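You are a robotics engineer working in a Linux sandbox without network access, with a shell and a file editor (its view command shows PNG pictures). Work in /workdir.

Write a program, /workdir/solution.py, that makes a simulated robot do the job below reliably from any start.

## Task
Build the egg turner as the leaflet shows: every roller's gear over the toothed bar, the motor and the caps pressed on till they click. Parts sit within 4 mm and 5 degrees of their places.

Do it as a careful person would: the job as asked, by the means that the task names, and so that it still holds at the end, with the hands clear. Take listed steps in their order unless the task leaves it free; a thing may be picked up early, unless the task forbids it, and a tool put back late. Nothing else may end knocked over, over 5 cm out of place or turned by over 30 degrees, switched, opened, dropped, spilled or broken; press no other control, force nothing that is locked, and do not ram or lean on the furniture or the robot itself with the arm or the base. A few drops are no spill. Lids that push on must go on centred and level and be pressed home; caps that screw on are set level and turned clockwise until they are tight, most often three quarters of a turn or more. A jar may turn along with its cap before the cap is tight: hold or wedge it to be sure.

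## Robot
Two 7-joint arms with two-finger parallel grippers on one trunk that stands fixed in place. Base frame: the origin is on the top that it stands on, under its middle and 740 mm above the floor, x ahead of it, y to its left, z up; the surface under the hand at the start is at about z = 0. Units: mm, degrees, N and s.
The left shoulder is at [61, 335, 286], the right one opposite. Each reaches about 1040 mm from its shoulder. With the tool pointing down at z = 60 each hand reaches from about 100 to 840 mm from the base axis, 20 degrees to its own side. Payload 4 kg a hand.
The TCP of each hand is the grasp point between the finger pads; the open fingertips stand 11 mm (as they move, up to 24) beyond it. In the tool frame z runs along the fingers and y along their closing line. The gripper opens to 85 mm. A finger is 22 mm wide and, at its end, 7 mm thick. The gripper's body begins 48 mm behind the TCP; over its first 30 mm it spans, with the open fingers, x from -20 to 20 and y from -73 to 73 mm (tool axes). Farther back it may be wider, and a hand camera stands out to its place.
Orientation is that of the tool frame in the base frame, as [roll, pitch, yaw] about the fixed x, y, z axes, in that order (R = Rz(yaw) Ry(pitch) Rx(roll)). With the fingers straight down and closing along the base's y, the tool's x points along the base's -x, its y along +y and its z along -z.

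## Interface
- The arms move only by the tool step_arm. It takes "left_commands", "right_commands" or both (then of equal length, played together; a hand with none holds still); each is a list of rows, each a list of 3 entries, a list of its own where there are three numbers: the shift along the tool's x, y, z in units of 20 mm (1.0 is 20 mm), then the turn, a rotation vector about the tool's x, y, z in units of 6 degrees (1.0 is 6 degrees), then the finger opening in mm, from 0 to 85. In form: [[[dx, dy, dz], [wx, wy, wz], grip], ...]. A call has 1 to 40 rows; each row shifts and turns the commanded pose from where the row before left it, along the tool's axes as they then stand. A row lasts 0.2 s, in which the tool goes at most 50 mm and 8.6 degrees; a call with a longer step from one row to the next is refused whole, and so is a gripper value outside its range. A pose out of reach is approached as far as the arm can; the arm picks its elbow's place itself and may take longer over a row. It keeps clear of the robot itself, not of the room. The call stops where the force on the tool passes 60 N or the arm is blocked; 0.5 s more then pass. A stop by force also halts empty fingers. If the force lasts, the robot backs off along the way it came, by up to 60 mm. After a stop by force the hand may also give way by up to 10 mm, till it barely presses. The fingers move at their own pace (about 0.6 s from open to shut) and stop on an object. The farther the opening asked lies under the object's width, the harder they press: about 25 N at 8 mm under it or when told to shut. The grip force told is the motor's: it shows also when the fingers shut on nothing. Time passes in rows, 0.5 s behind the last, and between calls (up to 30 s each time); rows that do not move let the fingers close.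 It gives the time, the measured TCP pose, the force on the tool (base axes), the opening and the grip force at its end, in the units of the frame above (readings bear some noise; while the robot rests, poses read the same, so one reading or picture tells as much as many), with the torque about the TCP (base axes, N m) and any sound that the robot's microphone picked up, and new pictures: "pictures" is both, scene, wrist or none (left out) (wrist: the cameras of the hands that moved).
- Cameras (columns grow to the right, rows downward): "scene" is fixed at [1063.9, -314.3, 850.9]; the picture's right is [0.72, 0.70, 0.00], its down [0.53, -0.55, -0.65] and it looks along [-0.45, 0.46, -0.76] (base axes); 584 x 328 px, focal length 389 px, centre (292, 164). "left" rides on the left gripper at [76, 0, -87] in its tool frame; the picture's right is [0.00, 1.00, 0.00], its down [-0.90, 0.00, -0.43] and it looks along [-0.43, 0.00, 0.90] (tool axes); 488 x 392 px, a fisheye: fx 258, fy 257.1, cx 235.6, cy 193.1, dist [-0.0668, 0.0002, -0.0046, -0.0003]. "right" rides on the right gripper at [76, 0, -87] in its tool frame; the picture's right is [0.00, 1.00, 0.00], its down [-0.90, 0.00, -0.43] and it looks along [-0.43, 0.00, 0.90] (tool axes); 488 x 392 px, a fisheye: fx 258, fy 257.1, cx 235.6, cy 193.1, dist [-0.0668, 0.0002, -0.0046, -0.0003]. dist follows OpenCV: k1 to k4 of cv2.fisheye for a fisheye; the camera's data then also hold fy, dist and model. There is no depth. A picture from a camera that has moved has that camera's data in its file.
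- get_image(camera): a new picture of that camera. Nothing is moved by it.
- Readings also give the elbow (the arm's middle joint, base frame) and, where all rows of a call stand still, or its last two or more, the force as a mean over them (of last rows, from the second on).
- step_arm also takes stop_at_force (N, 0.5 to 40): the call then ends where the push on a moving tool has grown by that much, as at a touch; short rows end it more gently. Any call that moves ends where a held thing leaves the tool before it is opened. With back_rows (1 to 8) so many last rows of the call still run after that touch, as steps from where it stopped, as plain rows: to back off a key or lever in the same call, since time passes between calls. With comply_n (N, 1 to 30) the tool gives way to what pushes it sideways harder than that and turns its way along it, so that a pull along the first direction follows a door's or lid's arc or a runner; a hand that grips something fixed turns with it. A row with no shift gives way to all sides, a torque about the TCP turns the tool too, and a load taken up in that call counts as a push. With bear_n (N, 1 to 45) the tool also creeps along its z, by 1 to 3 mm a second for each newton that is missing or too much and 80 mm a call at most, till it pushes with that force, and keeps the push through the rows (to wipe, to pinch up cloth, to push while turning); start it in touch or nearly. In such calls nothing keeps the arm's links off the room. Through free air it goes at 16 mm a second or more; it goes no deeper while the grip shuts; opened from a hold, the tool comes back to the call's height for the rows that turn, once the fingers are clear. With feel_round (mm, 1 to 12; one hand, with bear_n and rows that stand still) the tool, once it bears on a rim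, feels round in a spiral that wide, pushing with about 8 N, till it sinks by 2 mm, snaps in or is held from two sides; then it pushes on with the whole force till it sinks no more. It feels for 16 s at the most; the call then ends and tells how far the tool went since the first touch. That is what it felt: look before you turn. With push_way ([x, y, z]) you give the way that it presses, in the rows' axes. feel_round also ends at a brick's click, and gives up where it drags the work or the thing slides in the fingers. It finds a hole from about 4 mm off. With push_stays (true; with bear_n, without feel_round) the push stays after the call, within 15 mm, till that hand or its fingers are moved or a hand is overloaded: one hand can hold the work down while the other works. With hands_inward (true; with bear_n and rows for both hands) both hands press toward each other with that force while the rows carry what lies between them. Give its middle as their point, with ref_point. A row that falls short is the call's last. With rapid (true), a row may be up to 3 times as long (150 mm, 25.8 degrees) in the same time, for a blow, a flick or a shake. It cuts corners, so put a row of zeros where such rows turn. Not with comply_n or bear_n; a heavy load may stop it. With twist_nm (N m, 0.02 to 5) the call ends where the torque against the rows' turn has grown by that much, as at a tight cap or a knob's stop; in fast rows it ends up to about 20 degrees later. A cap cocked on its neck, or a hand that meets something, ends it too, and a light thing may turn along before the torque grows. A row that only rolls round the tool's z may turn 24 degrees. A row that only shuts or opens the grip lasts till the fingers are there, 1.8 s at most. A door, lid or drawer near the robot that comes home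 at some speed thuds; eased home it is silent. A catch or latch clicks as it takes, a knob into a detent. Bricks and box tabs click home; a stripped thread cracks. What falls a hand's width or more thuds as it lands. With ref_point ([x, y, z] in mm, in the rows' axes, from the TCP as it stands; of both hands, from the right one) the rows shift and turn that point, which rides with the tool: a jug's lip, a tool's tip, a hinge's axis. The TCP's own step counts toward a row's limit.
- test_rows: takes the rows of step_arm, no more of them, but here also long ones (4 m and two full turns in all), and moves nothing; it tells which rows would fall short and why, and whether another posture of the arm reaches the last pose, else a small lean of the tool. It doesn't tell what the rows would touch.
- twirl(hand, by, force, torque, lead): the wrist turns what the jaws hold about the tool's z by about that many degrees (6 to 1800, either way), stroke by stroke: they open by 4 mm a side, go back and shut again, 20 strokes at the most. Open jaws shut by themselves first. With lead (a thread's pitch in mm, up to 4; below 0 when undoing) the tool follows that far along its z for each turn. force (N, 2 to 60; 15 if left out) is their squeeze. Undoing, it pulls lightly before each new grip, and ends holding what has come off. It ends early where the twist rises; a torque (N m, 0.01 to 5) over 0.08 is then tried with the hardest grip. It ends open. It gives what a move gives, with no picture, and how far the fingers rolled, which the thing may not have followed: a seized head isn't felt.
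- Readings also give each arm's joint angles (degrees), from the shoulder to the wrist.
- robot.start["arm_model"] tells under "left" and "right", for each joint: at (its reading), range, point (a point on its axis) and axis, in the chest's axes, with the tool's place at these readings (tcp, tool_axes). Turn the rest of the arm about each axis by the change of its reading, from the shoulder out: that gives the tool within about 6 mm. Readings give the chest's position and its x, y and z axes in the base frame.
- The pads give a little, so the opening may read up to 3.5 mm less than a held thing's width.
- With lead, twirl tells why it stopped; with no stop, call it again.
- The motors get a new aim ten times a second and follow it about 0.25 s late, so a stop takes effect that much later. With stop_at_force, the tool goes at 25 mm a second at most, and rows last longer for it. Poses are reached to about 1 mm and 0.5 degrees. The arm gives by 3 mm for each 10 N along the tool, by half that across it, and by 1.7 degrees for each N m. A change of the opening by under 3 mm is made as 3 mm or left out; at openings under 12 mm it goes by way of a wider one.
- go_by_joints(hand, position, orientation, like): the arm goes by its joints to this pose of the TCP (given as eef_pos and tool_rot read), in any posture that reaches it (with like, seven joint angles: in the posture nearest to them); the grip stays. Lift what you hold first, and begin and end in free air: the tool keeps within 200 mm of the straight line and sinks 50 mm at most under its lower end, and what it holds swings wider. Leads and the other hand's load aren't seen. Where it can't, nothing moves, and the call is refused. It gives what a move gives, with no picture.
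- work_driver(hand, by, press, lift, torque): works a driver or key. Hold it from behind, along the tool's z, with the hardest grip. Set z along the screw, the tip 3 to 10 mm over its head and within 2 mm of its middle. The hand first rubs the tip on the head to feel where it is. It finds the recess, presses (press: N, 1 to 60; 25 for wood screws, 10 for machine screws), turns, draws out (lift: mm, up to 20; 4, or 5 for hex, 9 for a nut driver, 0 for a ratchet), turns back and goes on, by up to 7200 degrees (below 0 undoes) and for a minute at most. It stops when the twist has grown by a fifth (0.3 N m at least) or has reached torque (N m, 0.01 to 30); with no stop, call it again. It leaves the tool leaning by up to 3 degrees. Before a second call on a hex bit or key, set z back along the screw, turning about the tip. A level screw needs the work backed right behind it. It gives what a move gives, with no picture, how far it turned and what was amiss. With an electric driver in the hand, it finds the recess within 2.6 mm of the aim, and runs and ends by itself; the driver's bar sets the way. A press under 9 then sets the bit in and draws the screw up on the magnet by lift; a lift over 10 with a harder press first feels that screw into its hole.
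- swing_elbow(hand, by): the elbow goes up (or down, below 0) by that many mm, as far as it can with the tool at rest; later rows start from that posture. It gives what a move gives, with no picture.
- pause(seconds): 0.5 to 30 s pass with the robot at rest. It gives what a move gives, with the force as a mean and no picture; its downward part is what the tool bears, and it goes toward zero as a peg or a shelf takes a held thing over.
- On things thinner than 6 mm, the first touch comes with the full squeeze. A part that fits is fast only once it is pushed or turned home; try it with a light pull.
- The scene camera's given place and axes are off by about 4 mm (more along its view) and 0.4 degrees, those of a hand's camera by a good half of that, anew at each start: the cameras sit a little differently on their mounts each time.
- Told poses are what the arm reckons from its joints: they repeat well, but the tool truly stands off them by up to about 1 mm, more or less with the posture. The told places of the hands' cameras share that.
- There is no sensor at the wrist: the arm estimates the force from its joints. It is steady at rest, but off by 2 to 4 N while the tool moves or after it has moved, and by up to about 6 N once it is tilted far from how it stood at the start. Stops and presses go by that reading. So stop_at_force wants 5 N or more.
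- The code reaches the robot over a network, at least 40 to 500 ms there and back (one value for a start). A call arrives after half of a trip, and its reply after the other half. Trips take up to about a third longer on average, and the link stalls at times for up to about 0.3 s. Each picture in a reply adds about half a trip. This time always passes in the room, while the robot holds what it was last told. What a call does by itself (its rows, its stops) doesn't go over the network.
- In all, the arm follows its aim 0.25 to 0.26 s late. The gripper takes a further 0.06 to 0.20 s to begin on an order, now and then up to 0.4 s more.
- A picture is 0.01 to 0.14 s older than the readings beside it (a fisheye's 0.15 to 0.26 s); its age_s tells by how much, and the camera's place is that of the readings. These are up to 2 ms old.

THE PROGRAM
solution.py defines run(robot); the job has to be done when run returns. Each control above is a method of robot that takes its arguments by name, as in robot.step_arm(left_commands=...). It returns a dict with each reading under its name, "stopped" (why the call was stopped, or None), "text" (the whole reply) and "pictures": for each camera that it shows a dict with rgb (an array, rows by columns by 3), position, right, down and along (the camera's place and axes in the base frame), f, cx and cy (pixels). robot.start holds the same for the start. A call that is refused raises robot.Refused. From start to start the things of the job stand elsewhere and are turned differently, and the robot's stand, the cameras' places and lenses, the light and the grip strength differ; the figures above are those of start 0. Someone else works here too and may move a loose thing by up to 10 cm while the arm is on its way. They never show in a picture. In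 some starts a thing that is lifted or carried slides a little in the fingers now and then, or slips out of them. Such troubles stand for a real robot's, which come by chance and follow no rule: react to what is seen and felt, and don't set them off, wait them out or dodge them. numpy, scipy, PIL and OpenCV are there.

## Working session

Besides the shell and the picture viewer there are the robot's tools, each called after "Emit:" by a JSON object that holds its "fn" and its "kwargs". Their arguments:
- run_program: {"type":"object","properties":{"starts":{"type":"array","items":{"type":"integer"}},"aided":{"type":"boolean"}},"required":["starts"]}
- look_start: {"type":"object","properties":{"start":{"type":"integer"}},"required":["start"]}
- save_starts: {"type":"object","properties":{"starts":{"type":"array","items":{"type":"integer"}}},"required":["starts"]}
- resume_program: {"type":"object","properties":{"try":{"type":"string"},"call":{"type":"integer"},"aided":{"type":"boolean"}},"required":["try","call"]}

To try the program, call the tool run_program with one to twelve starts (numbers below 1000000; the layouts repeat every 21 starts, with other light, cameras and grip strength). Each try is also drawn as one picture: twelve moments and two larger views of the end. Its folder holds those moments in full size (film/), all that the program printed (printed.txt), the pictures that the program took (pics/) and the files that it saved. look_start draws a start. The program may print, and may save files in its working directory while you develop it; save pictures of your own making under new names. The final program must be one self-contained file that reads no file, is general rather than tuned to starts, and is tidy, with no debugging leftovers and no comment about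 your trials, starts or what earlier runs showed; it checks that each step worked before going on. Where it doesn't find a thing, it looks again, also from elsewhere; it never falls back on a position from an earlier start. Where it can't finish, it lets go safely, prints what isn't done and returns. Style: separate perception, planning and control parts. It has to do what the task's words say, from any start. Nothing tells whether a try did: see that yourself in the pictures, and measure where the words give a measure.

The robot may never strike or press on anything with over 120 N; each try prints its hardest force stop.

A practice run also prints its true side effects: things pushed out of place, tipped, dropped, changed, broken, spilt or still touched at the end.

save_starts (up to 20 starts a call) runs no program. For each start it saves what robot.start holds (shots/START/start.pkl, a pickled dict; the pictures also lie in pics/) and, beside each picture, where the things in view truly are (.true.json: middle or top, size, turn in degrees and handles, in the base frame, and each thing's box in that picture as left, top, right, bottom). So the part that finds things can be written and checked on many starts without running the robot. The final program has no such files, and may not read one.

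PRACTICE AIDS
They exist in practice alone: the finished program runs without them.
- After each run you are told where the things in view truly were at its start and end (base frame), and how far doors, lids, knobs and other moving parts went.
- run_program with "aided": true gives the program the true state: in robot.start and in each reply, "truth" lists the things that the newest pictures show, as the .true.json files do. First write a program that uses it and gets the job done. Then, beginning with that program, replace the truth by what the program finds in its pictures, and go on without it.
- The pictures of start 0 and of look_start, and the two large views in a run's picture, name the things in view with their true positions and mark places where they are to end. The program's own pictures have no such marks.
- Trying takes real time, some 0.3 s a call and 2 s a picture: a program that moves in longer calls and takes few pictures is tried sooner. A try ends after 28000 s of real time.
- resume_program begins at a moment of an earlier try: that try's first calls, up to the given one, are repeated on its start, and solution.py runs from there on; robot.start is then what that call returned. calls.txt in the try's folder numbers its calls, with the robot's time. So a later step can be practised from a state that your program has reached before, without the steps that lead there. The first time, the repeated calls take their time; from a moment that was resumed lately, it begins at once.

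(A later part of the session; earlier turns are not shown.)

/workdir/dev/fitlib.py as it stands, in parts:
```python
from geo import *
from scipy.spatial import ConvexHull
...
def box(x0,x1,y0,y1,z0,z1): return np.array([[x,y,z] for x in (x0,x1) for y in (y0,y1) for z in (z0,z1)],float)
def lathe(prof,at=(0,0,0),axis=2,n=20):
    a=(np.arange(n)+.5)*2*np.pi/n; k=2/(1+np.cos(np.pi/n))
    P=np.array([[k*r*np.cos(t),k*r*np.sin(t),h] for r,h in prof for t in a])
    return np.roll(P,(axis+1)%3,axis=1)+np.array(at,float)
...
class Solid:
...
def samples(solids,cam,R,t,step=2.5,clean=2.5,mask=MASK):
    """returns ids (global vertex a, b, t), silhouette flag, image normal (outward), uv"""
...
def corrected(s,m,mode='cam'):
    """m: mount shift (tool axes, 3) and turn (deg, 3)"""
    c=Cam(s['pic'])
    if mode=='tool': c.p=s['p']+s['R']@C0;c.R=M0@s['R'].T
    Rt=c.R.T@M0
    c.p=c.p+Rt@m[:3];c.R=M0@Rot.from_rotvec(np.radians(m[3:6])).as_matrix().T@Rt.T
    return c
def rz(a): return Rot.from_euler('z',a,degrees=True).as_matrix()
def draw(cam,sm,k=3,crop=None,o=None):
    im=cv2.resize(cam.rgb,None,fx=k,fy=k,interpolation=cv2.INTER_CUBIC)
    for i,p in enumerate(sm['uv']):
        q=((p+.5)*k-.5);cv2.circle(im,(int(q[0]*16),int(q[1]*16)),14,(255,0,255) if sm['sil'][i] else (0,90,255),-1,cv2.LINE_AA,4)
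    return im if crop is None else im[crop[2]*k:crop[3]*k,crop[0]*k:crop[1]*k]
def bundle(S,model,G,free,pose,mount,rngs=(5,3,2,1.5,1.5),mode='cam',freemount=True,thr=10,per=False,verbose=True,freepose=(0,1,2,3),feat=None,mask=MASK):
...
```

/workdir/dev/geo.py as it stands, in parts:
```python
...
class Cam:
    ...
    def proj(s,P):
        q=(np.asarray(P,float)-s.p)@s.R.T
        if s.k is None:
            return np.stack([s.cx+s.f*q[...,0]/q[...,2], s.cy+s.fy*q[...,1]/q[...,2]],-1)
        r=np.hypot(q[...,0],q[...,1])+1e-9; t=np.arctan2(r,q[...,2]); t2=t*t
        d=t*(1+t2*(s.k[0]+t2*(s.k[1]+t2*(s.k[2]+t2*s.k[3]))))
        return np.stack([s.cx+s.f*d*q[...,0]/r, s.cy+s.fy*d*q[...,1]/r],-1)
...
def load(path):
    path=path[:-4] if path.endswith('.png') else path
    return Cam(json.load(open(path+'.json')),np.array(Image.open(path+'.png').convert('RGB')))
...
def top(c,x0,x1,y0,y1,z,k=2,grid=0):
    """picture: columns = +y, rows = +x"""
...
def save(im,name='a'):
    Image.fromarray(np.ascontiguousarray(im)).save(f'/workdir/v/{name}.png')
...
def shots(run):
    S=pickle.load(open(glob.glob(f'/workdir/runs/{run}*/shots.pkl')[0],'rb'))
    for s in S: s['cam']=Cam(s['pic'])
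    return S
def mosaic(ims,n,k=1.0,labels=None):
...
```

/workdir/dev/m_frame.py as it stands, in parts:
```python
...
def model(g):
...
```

View /workdir/v/a.png

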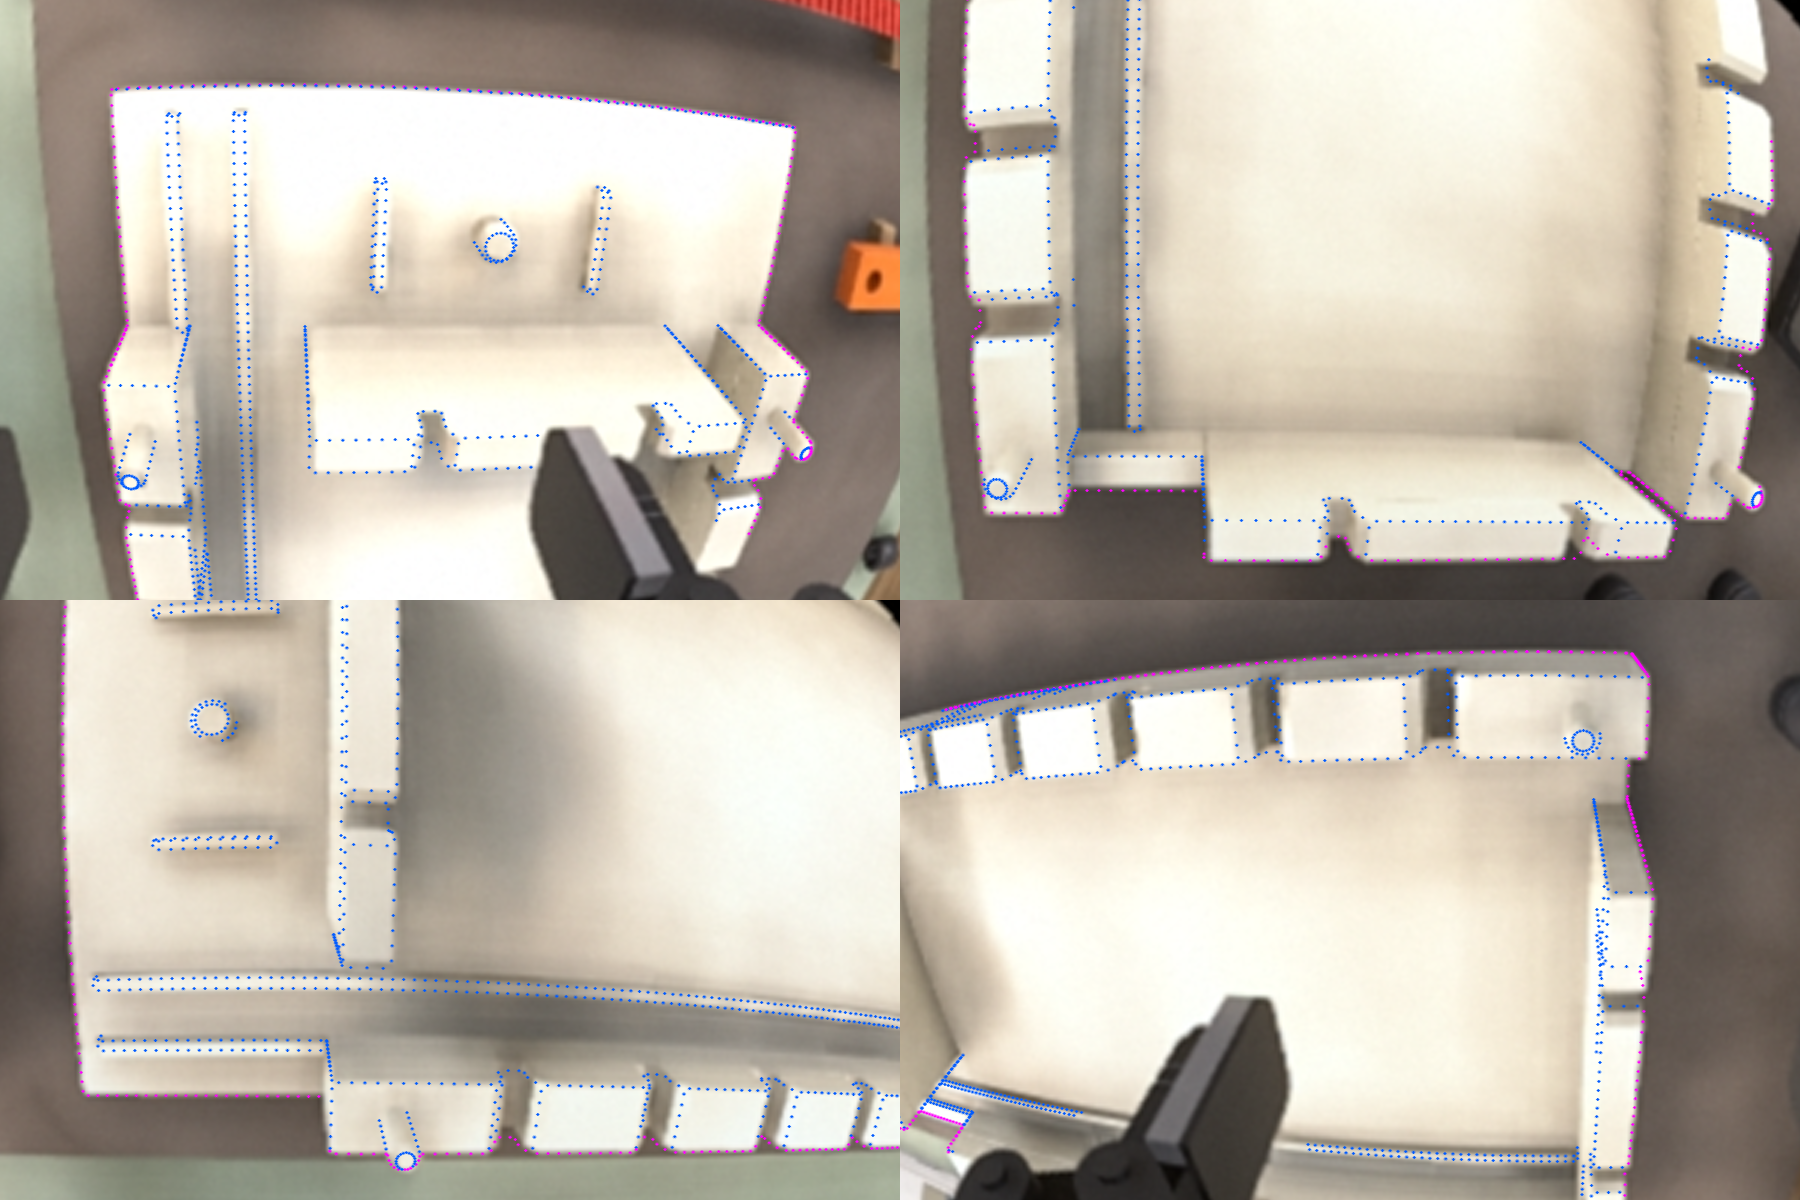

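```bash
cd /workdir/dev; sed -i 's/^from geo import \*/from geo import *\nnp.seterr(invalid="ignore");np.set_printoptions(precision=2,suppress=True,linewidth=150)/' fitlib.py; python3 - <<'E'
from m_frame import *
S=shots('005')[8:29]
g=dict(G);g.update(H=32,t=2,u0=1,eh=52,nd=22)
for mode in ('tool','cam'):
  g1,pose,m,ex=bundle(S,model,g,[k for k in g if k not in('L','W','P')],[530,150,9,90],[-.5,1.55,2.5,0,.2,-.07],mode=mode,rngs=(3,2,2,1.5),per=True,freepose=(0,1,3),thr=6)
  print(ex.std(0))
pickle.dump((g1,pose,m),open('f.pkl','wb'))
S=shots('005')
ids=[0,2,3,5,29,30,33,35,37,38,40,41]
save(mosaic([S[i]['cam'].rgb[:310] for i in ids],4,1,ids))
E
```

```text
rng 3 n 5229 mad 0.178 bias 0.22 pose [530.2  149.75   9.    89.98] mount [-0.56  1.42  1.67 -0.05  0.27 -0.07]
rng 2 n 10331 mad 0.226 bias 0.15 pose [530.21 149.74   9.    89.97] mount [-0.48  1.46  1.88 -0.04  0.23 -0.07]
rng 2 n 11107 mad 0.224 bias 0.15 pose [530.21 149.74   9.    89.97] mount [-0.4   1.46  2.08 -0.04  0.21 -0.06]
rng 1.5 n 11432 mad 0.223 bias 0.16 pose [530.21 149.75   9.    89.97] mount [-0.38  1.46  2.1  -0.04  0.2  -0.07]
{'t': 2.43, 'wi': 73.99, 'H': 32.87, 'pitch': 36.02, 'u0': 0.03, 'nw': 3.28, 'nd': 20.31, 'ch': 3.03, 'cz': 3.02, 'ei': 122.11, 'eh': 52.89, 'e0': -53.88, 'e1': 43.96, 's0': -33.38, 's1': 20.04, 'sw': 2.44, 'sd': 43.17, 'sc': 2.0, 'scz': 1.82, 'lowh': 18.31, 'pu': 117.09, 'pv': 81.96, 'pr': 3.15, 'ph': 50.98, 'mu': 155.23, 'mv': 0.1, 'mr': 5.59, 'mh': 8.51, 'ribv': 28.68, 'ribw': 0.15, 'ribl': 13.44, 'ribh': 6.79, 'r1a': 58.38, 'r1b': 61.78, 'r1h': 7.32, 'r2a': 74.17, 'r2b': 74.36, 'rend': 184.49, 'rstart': -119.76}
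[0.11 0.15 0.18]
rng 3 n 5247 mad 0.186 bias 0.19 pose [529.67 150.26   9.    89.99] mount [-0.61  1.58  1.96 -0.01  0.3  -0.05]
rng 2 n 10368 mad 0.246 bias 0.11 pose [529.67 150.21   9.    89.97] mount [-0.45  1.56  2.23 -0.02  0.24 -0.04]
rng 2 n 11083 mad 0.242 bias 0.12 pose [529.67 150.21   9.    89.97] mount [-0.41  1.56  2.39 -0.02  0.22 -0.04]
rng 1.5 n 11426 mad 0.239 bias 0.12 pose [529.67 150.21   9.    89.97] mount [-0.39  1.55  2.39 -0.02  0.22 -0.04]
{'t': 2.49, 'wi': 73.98, 'H': 32.57, 'pitch': 36.01, 'u0': 0.01, 'nw': 3.28, 'nd': 20.03, 'ch': 3.02, 'cz': 3.04, 'ei': 122.07, 'eh': 52.6, 'e0': -53.89, 'e1': 43.95, 's0': -34.55, 's1': 20.0, 'sw': 2.33, 'sd': 42.93, 'sc': 2.12, 'scz': 2.21, 'lowh': 17.85, 'pu': 117.05, 'pv': 81.98, 'pr': 3.13, 'ph': 50.68, 'mu': 154.9, 'mv': -0.02, 'mr': 4.46, 'mh': 9.96, 'ribv': 29.99, 'ribw': -1.52, 'ribl': 13.47, 'ribh': 6.24, 'r1a': 58.38, 'r1b': 61.77, 'r1h': 7.16, 'r2a': 74.21, 'r2b': 74.39, 'rend': 184.52, 'rstart': -119.65}
[0.16 0.11 0.26]
```

View /workdir/v/a.png

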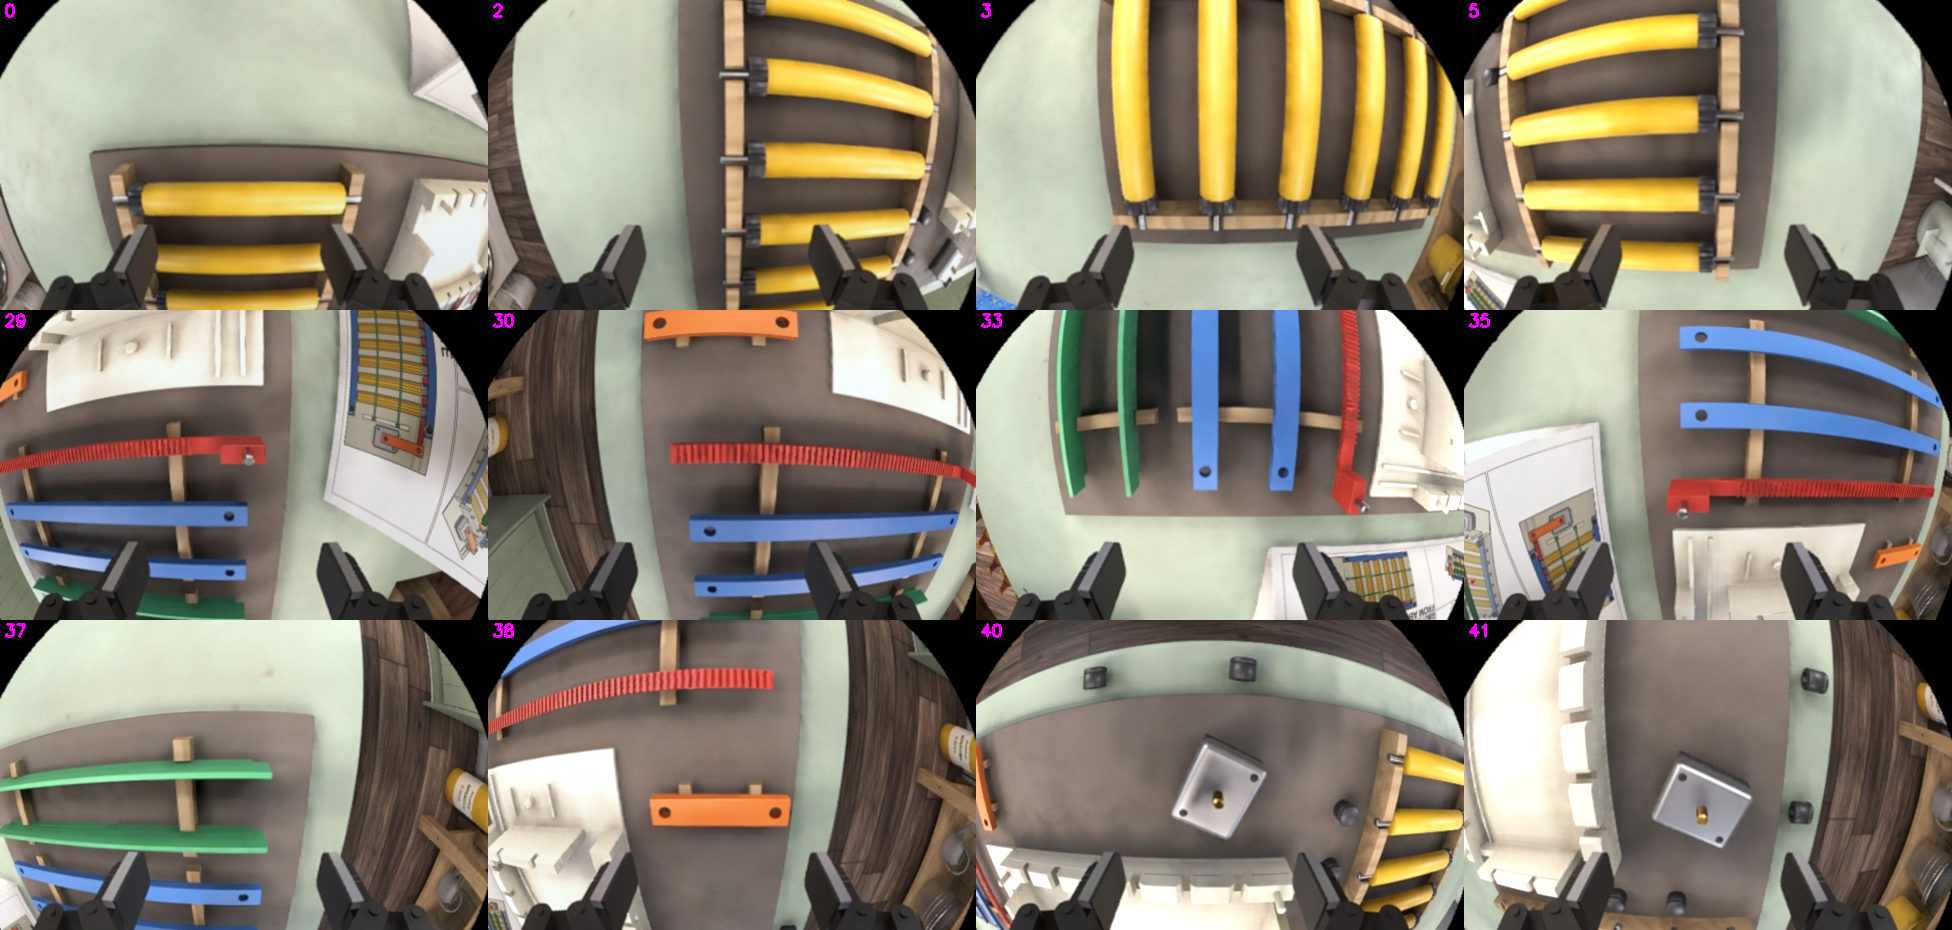

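```bash
cd /workdir/dev; python3 - <<'E'
from m_frame import *
g,pose,m=pickle.load(open('f.pkl','rb'))
S=shots('005')
g.update(s0=-30,ribv=28,ribw=1,r2a=74,r2b=77,r1a=58.5,r1b=61.5,mr=5,mh=10)
g1,pose,m,ex=bundle(S[8:29],model,g,['s0','s1','sw','sd','sc','scz','mu','mv','mr','mh','pu','pv','pr','ph','t','H','eh','nd'],[530.2,149.75,9,90],[-.4,1.46,2.1,-.04,.2,-.07],mode='tool',rngs=(2,1.5,1.5),per=True,freepose=(0,1,3),thr=6)
pickle.dump((g1,pose,m),open('f.pkl','wb'))
def cr(i,x,y,w=150,h=100,gam=1): return (255*(S[i]['cam'].rgb[y:y+h,x:x+w]/255.)**gam).astype(np.uint8)
save(mosaic([cr(2,200,110,gam=.7),cr(37,170,130,h=110),cr(31,150,150),cr(40,180,110,h=110),cr(41,240,40,gam=.6),cr(40,200,20,gam=.6),cr(29,150,90),cr(36,150,130,h=110),cr(19,260,40,h=110,gam=.6)],3,4))
E
```

```text
rng 2 n 11307 mad 0.241 bias 0.13 pose [530.18 149.75   9.    89.97] mount [-0.39  1.46  2.47 -0.04  0.2  -0.07]
rng 1.5 n 11468 mad 0.238 bias 0.13 pose [530.19 149.76   9.    89.97] mount [-0.37  1.46  2.5  -0.04  0.19 -0.07]
rng 1.5 n 11458 mad 0.239 bias 0.12 pose [530.18 149.76   9.    89.97] mount [-0.37  1.46  2.5  -0.04  0.19 -0.07]
{'s0': -29.96, 's1': 20.01, 'sw': 2.48, 'sd': 42.64, 'sc': 1.99, 'scz': 1.99, 'mu': 155.12, 'mv': 0.04, 'mr': 5.68, 'mh': 8.46, 'pu': 117.04, 'pv': 81.92, 'pr': 3.15, 'ph': 50.67, 't': 2.07, 'H': 32.5, 'eh': 52.54, 'nd': 19.9}
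```

View /workdir/v/a.png

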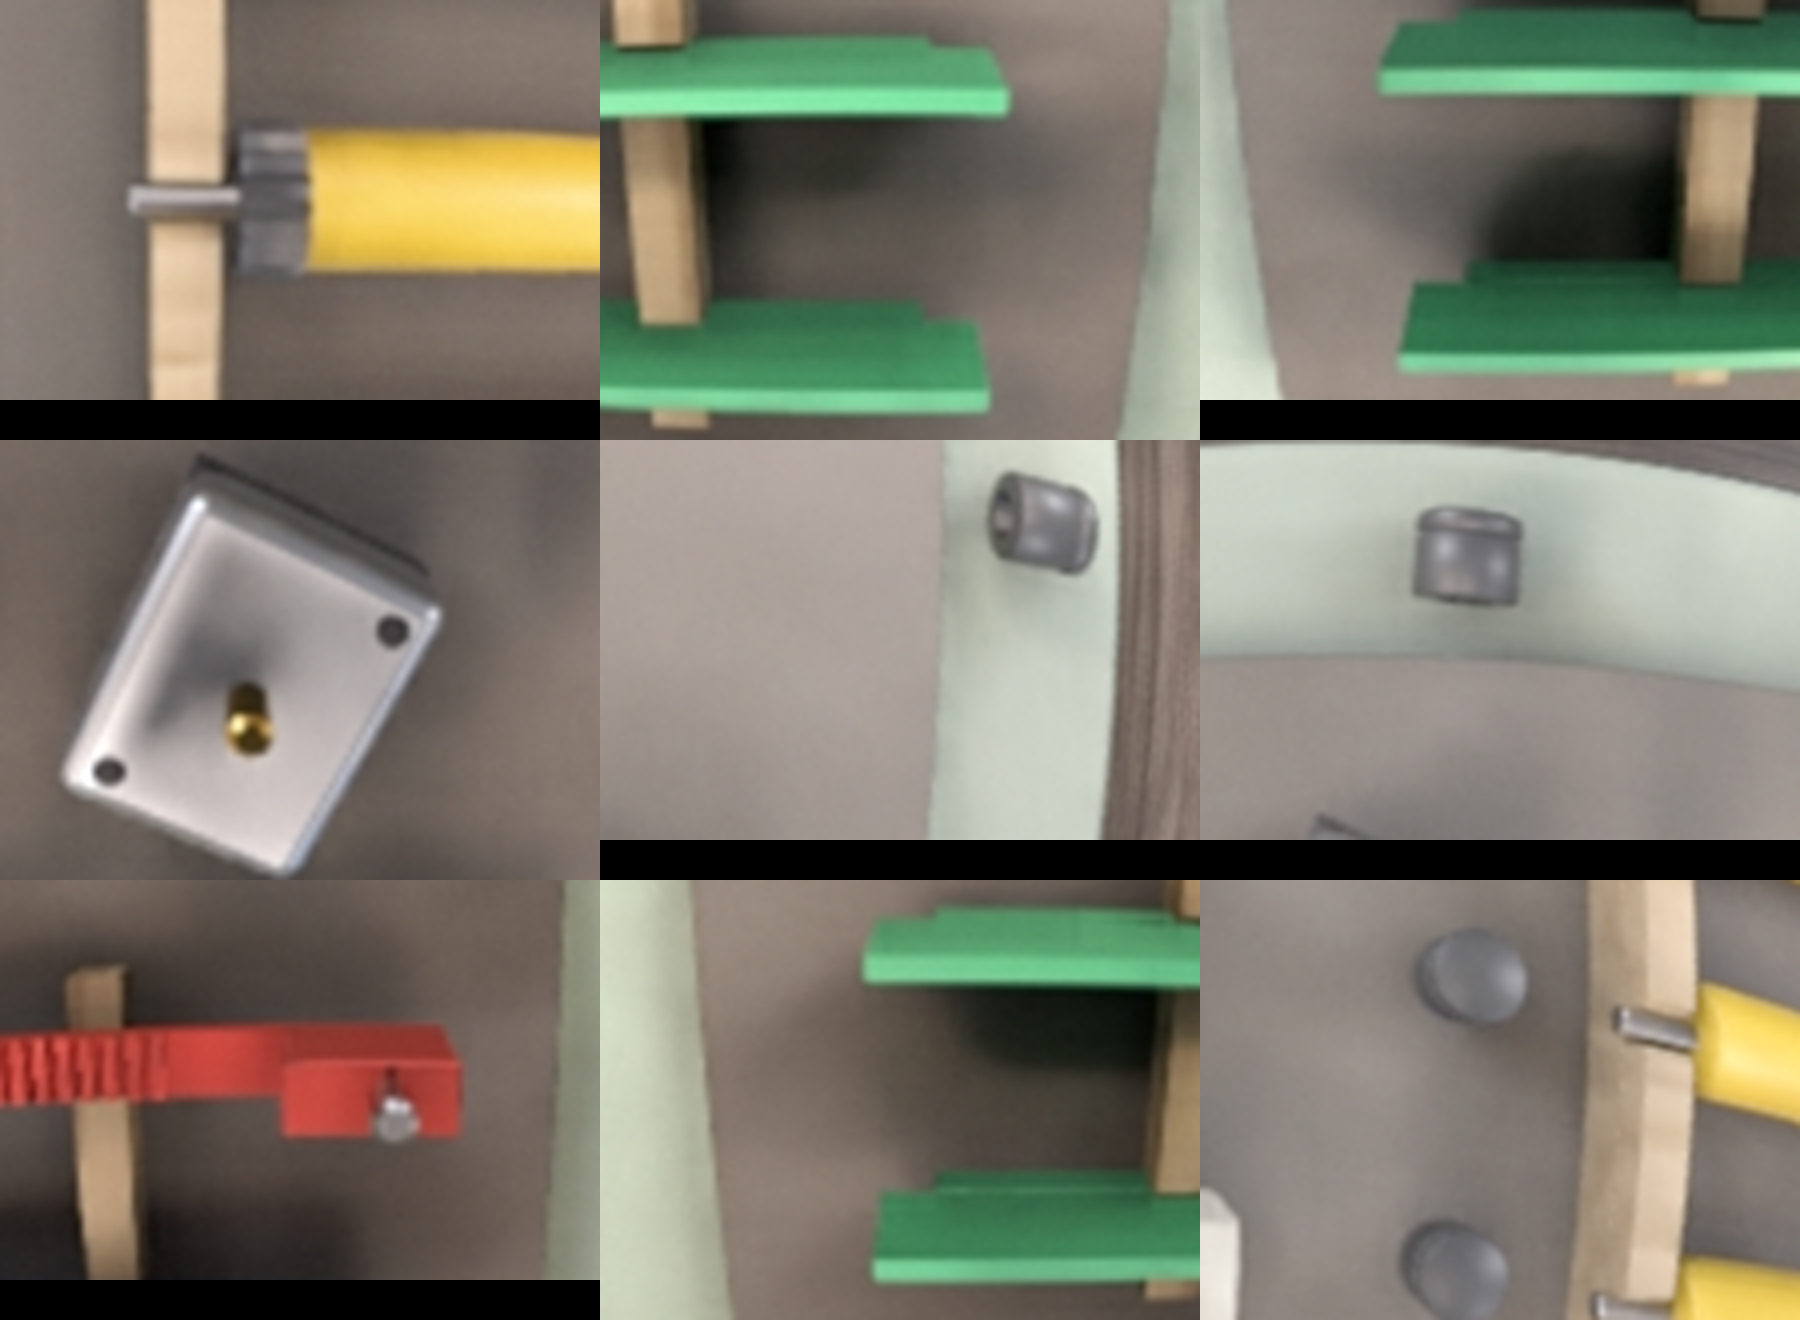

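```bash
cd /workdir/dev; cat > m_parts.py <<'E'
from fitlib import *
import sys
S=shots('005');m=np.array([-.39,1.46,2.1,-.04,.2,-.07])
def ns(g):
    class A: pass
    a=A();a.__dict__.update(g);return a
def bar(g):
    a=ns(g);return [box(a.x0,a.x1,-a.w,a.w,0,a.h),box(a.x0,a.xt,-a.w,a.w,1,a.ht),box(a.p0,a.x1,-a.w,a.w,1,a.ph),lathe([(a.pr,10),(a.pr,a.pt-2),(a.pr-1.2,a.pt)],(a.px,0,0))]
def divider(g):
    a=ns(g);return [box(-a.L,a.L,-a.w,a.w,a.k,a.h),box(-a.l,a.l,-a.w,a.w,0,a.k+1)]
def roller(g):
    a=ns(g);return [lathe([(a.r,a.y0),(a.r,a.y1)],axis=0),lathe([(a.ar,a.a0),(a.ar,a.a1)],axis=0),lathe([(a.gr,a.y1),(a.gr,a.g1)],axis=0)]
def motor(g):
    a=ns(g);b=a.b
    return [box(-a.bl,a.bl,-a.bw,a.bw,0,a.bh),np.vstack([box(-a.l,a.l,-a.w+b,a.w-b,a.bh,a.h-b),box(-a.l+b,a.l-b,-a.w,a.w,a.bh,a.h-b),box(-a.l+b,a.l-b,-a.w+b,a.w-b,a.bh,a.h)]),lathe([(a.sr,10),(a.sr,a.st-2),(a.sr-1.2,a.st)],(a.sx,a.sy,0))]
def strip(g):
    a=ns(g);return [box(-a.L,a.L,-a.w,a.w,0,a.h)]
def show(model,g,pose,views,mm=m):
    sol=[Solid(v) for v in model(g)];out=[]
    for i,P in views:
        cam=corrected(S[i],mm,'tool');u=cam.proj(np.array(P)@rz(pose[3]).T+pose[:3]).astype(int);x=int(np.clip(u[0]-70,0,340));y=int(np.clip(u[1]-45,0,300))
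        out.append(draw(cam,samples(sol,cam,rz(pose[3]),pose[:3]),4,(x,x+140,y,y+90)))
    return out
ims=[]
kw=dict(mode='tool',freemount=False,per=True,rngs=(5,3,2,1.5),verbose=False)
def fit(name,ids,model,g,free,pose,views,mm=m,**k):
    g,p,mo,ex=bundle([S[i] for i in ids],model,g,free,pose,mm,**{**kw,**k});print(name,p,{f:round(float(g[f]),2) for f in free},mo);ims.extend(show(model,g,p,views,mo));return g,p
fit('bar',[8,13,14,15,21,22,27,28,29,30,33,34,35,38],bar,dict(x0=-138.5,x1=138.5,w=5.5,h=6,ht=8,xt=90,p0=113,ph=30,pr=3,pt=43,px=129),['x0','w','h','ht','p0','ph','pr','pt','px'],[581,380,19,180],[(29,(120,0,30)),(30,(-125,0,0))])
fit('div',[31,32,33,36,37],divider,dict(L=130,l=120,w=2,k=9,h=29),['L','l','w','k','h'],[580,532,9,180],[(37,(-120,0,15))],freepose=(0,1,3))
g,p=fit('keeper',[29,30,31,32,33,34,35],strip,dict(L=130,w=8,h=8),['L','w','h'],[580,430,19,180],[(30,(-120,0,8))])
fit('arm',[13,14,21,27,28,38,39],strip,dict(L=43,w=9,h=9),['L','w','h'],[690,300,17,180],[(38,(0,0,8))])
fit('motor',[12,18,19,40,41,42,26,25],motor,dict(bl=26,bw=21,bh=12,l=26,w=21,h=30,b=2,sr=3,st=43,sx=0,sy=0),['bl','bw','bh','l','w','h','sr','st','sx','sy'],[688,74,9,-29],[(40,(0,0,20)),(41,(0,0,20))],freepose=(0,1,3),rngs=(8,5,3,2,1.5))
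fit('roller',[0,1,2,3,4,5,6],roller,dict(r=12,y0=-71,y1=60,g1=72,gr=12.5,ar=3,a0=-88,a1=88),['r','y0','y1','g1','gr','ar','a1'],[502,-135,26,-90],[(0,(-70,0,0)),(5,(70,0,0))],mm=np.zeros(6),freemount=True)
save(mosaic(ims,3))
for i,z in ((30,27),(38,26)):
    c=corrected(S[i],m,'tool');im=c.rgb.astype(float)
    for P in ([[697,430,27]] if i==30 else [[655,300,26],[725,300,26]]):
        t=top(c,P[0]-7,P[0]+7,P[1]-7,P[1]+7,z,10).astype(float).sum(2);k=t<(t.min()+np.percentile(t,80))/2
        ii,jj=np.nonzero(k);print('hole',P,ii.mean()/10-7,jj.mean()/10-7,'dia',2*np.sqrt(k.sum()/np.pi)/10)
E
python3 m_parts.py
```

```text
bar [581.95 379.71  23.94 179.96] {'x0': -136.61, 'w': 5.3, 'h': -0.11, 'ht': 0.07, 'p0': 114.94, 'ph': 23.68, 'pr': 2.41, 'pt': 37.93, 'px': 129.89} [-0.39  1.46  2.1  -0.04  0.2  -0.07]
div [580.33 531.98   9.   179.97] {'L': 129.54, 'l': 120.88, 'w': 1.75, 'k': 7.39, 'h': 28.33} [-0.39  1.46  2.1  -0.04  0.2  -0.07]
keeper [580.34 430.16  26.1  180.02] {'L': 129.84, 'w': 7.94, 'h': -0.01} [-0.39  1.46  2.1  -0.04  0.2  -0.07]
arm [690.3  299.84  16.85 180.01] {'L': 42.97, 'w': 9.06, 'h': 7.81} [-0.39  1.46  2.1  -0.04  0.2  -0.07]
motor [686.08  73.09   9.   -25.85] {'bl': 27.71, 'bw': 23.12, 'bh': 14.36, 'l': 27.46, 'w': 20.94, 'h': 23.98, 'sr': 10.74, 'st': 40.62, 'sx': -2.51, 'sy': 0.77} [-0.39  1.46  2.1  -0.04  0.2  -0.07]
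roller [ 502.17 -136.03   23.72  -90.09] {'r': 10.74, 'y0': -71.63, 'y1': 60.77, 'g1': 73.65, 'gr': 9.95, 'ar': 2.89, 'a1': 87.24} [-1.69 -1.94 -2.09 -0.25  0.2   0.3 ]
hole [697, 430, 27] 0.2672595719023221 -0.059240277359059235 dia 6.498719543022713
hole [655, 300, 26] 1.5716092761770906 0.2318575778870935 dia 7.372556962461809
hole [725, 300, 26] -0.9651179245283021 0.273867924528302 dia 7.347472810209704
```

View /workdir/v/a.png

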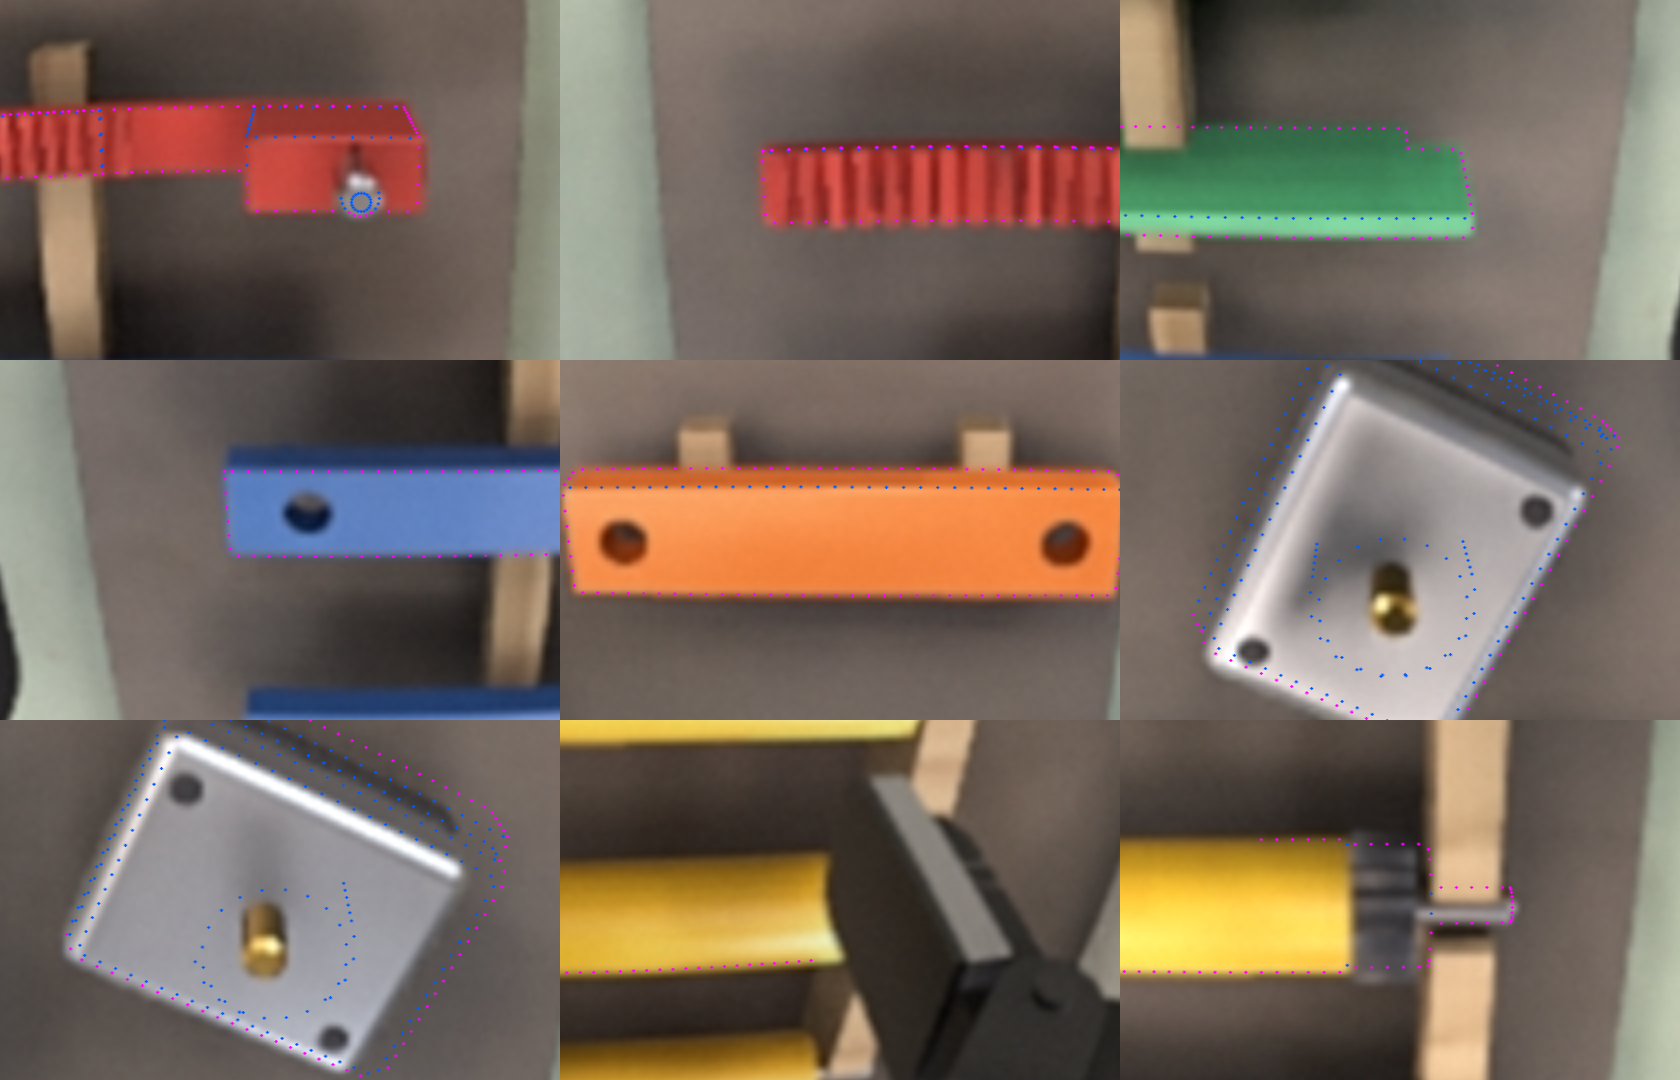

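```bash
cd /workdir/dev; cat > m2.py <<'E'
exec(open('m_parts.py').read().split("fit('bar'")[0])
def chroma(w):
    w=np.array(w,float)
    return lambda rgb:(lambda f:(300*(f@w)/(f.sum(2)+60)).astype(np.float32))(rgb.astype(np.float32))
kw['rngs']=(4,3,2.6)
fit('bar',[8,13,14,15,21,22,27,28,29,30,33,34,35,38],bar,dict(x0=-138.5,x1=138.5,w=5.5,h=6,ht=7,xt=95,p0=114,ph=29,pr=2,pt=29.1,px=129),['x0','w','h','ht','p0','ph'],[581,380,19,180],[(29,(120,0,30))],feat=chroma([2,-1,-1]))
g,p=fit('keeper',[29,30,31,32,33,34,35],strip,dict(L=130,w=8,h=8),['L','w','h'],[580,430,19,180],[(30,(-120,0,8))],feat=chroma([-2,0,2]))
fit('div',[31,32,33,36,37],divider,dict(L=130,l=120,w=2,k=9,h=29),['L','l','w','k','h'],[580,532,9,180],[(37,(-120,0,15))],feat=chroma([-2,3,-1]))
def blob(c,P,r=5):
    u=c.proj(np.array(P,float));x,y=np.round(u).astype(int);t=c.rgb[y-r-3:y+r+4,x-r-3:x+r+4].astype(float).sum(2);k=t<(t.min()*.6+np.median(t)*.4)
    n,lab=cv2.connectedComponents(k.astype(np.uint8));k=lab==lab[np.unravel_index(t.argmin(),t.shape)];ii,jj=np.nonzero(k);return (x-r-3+jj.mean(),y-r-3+ii.mean())
c40,c41=[corrected(S[i],m,'tool') for i in (40,41)]
f40=lambda x,y:(180+(x+.5)/4-.5,110+(y-440+.5)/4-.5)
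for n,a in (('screwA',(393,632)),('screwB',(109,771)),('shaft top',(250,736)),('shaft foot',(247,698))):
    print(n,[c40.hit(f40(*a),z)[:2] for z in (35,40,50)])
def grid(c,x,y,z,r=35,k=8):
    im=top(c,x-r,x+r,y-r,y+r,z,k,10);return im
r=[]
for i in (40,41,42): r.append(grid(corrected(S[i],m,'tool'),686,73,39))
mr=np.array([-1.69,-1.94,0,-.25,.2,.3])
r.append(grid(corrected(S[5],mr,'tool'),554,-205,26));r.append(grid(corrected(S[7],mr,'tool'),502,-65,26));r.append(grid(corrected(S[19],m,'tool'),686,73,39))
save(mosaic(r,3))
E
python3 m2.py
```

```text
bar [581.41 380.23  17.53 180.  ] {'x0': -137.26, 'w': 5.57, 'h': 6.29, 'ht': 6.75, 'p0': 114.45, 'ph': 30.05} [-0.39  1.46  2.1  -0.04  0.2  -0.07]
keeper [580.23 430.09  15.8  179.98] {'L': 129.82, 'w': 7.94, 'h': 9.88} [-0.39  1.46  2.1  -0.04  0.2  -0.07]
div [580.76 531.79   9.55 179.92] {'L': 128.7, 'l': 120.14, 'w': 2.35, 'k': 7.87, 'h': 28.41} [-0.39  1.46  2.1  -0.04  0.2  -0.07]
screwA [array([692.71,  54.55]), array([694.25,  55.43]), array([697.34,  57.19])]
screwB [array([671.35,  94.7 ]), array([673.68,  94.1 ]), array([678.35,  92.9 ])]
shaft top [array([676.88,  74.26]), array([679.01,  74.41]), array([683.27,  74.72])]
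shaft foot [array([682.71,  74.75]), array([684.62,  74.88]), array([688.45,  75.15])]
```

View /workdir/v/a.png

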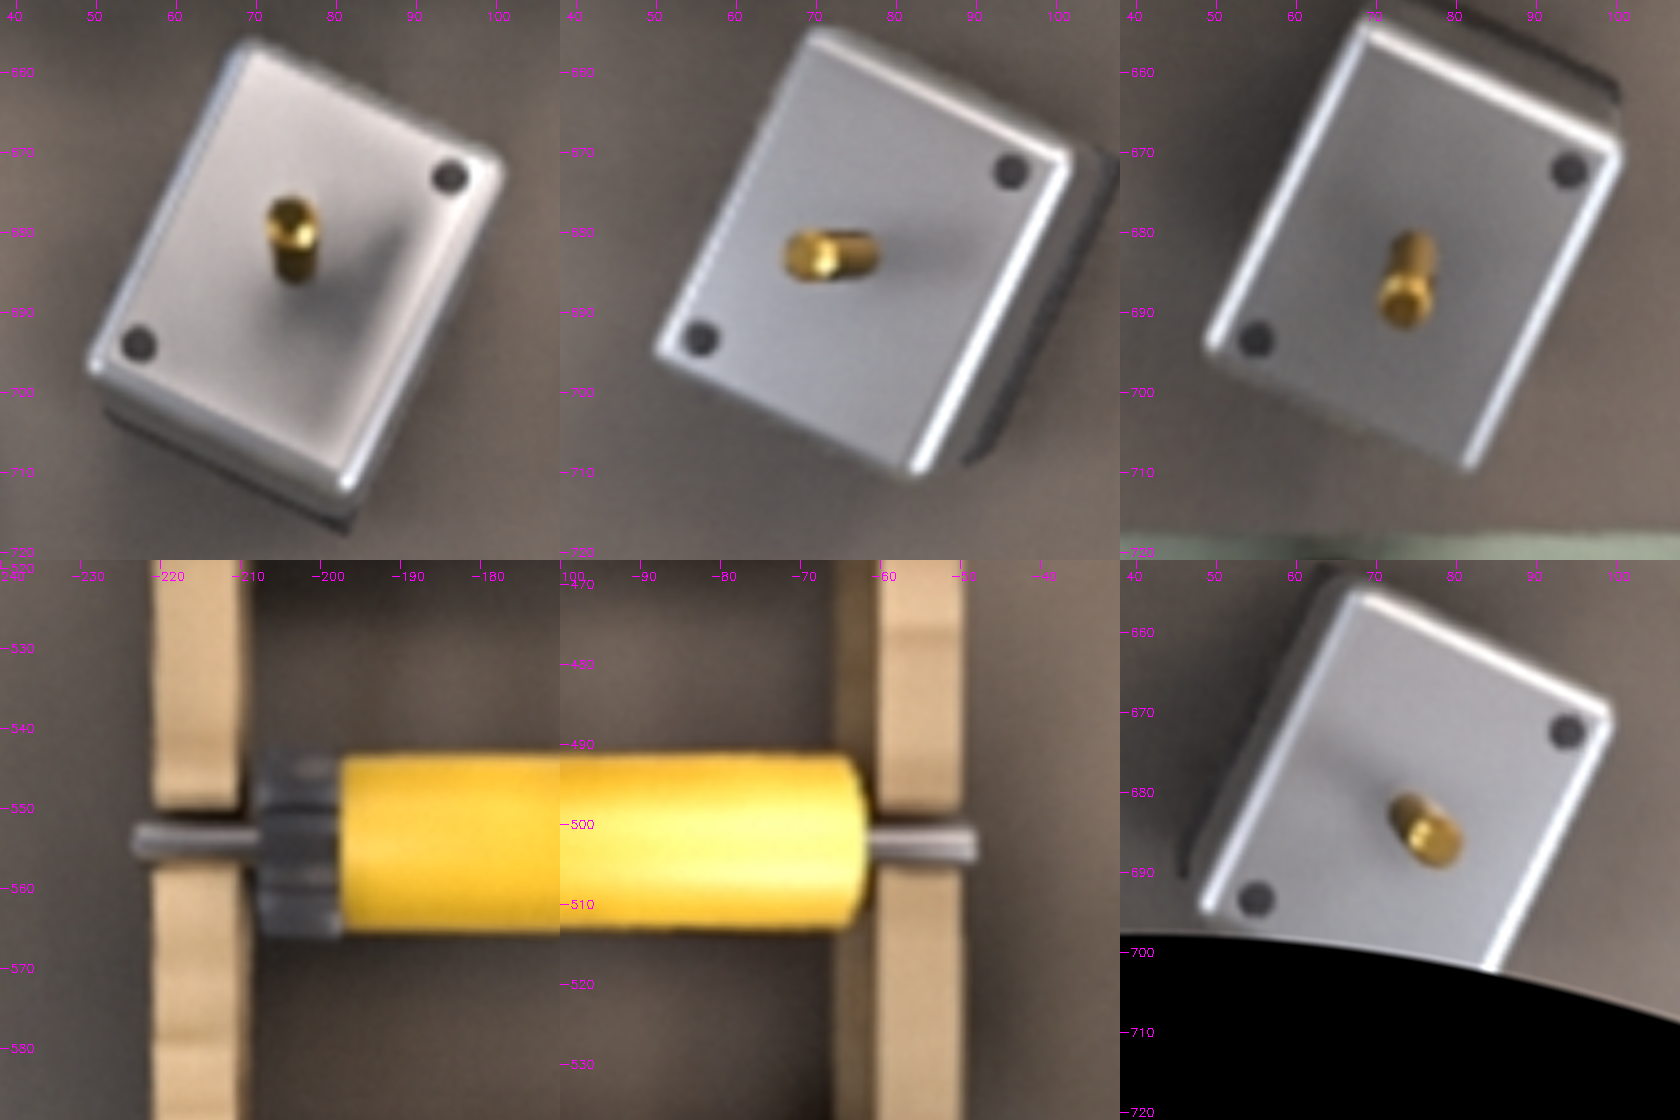

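```bash
cd /workdir/dev; cat > m3.py <<'E'
exec(open('m_parts.py').read().split("fit('bar'")[0])
kw['rngs']=(2,2,1.5)
fit('motor',[12,18,19,40,41,42],motor,dict(bl=23,bw=19,bh=14,l=23,w=19,h=29,b=2,sr=3,st=43,sx=0,sy=0),['bl','bw','bh','l','w','h','sr','st','b'],[683.2,74.8,9.3,-24],[(40,(0,0,20)),(41,(0,0,20))],freepose=(0,1,3))
def fing(g):
    a=ns(g);return [box(-a.x,a.x,s*a.w,s*(a.w+a.t),a.z-36,a.z) for s in(1,-1)]
for i,w in ((9,85.2),(16,85.2),(43,60.5),(45,20.5)):
    s=S[i];cam=corrected(s,m,'tool')
    tip=11+57.15*(np.cos(np.arcsin((w/2-5)/57.15))-np.cos(np.arcsin(37.6/57.15)))
    sol=[Solid(v) for v in fing(dict(x=11,w=w/2,t=7,z=tip))]
    sm=samples(sol,cam,s['R'],s['p'],mask=np.ones((392,488),bool));u=cam.proj(s['p']+s['R']@[0,w/2,tip-12]).astype(int)
    ims.append(draw(cam,sm,4,(u[0]-70,u[0]+70,u[1]-45,u[1]+45)))
save(mosaic(ims,3))
E
python3 m3.py
```

```text
motor [682.72  74.99   9.3  -25.59] {'bl': 22.35, 'bw': 19.05, 'bh': 23.07, 'l': 22.85, 'w': 18.69, 'h': 30.01, 'sr': 2.98, 'st': 44.38, 'b': 1.7} [-0.39  1.46  2.1  -0.04  0.2  -0.07]
```

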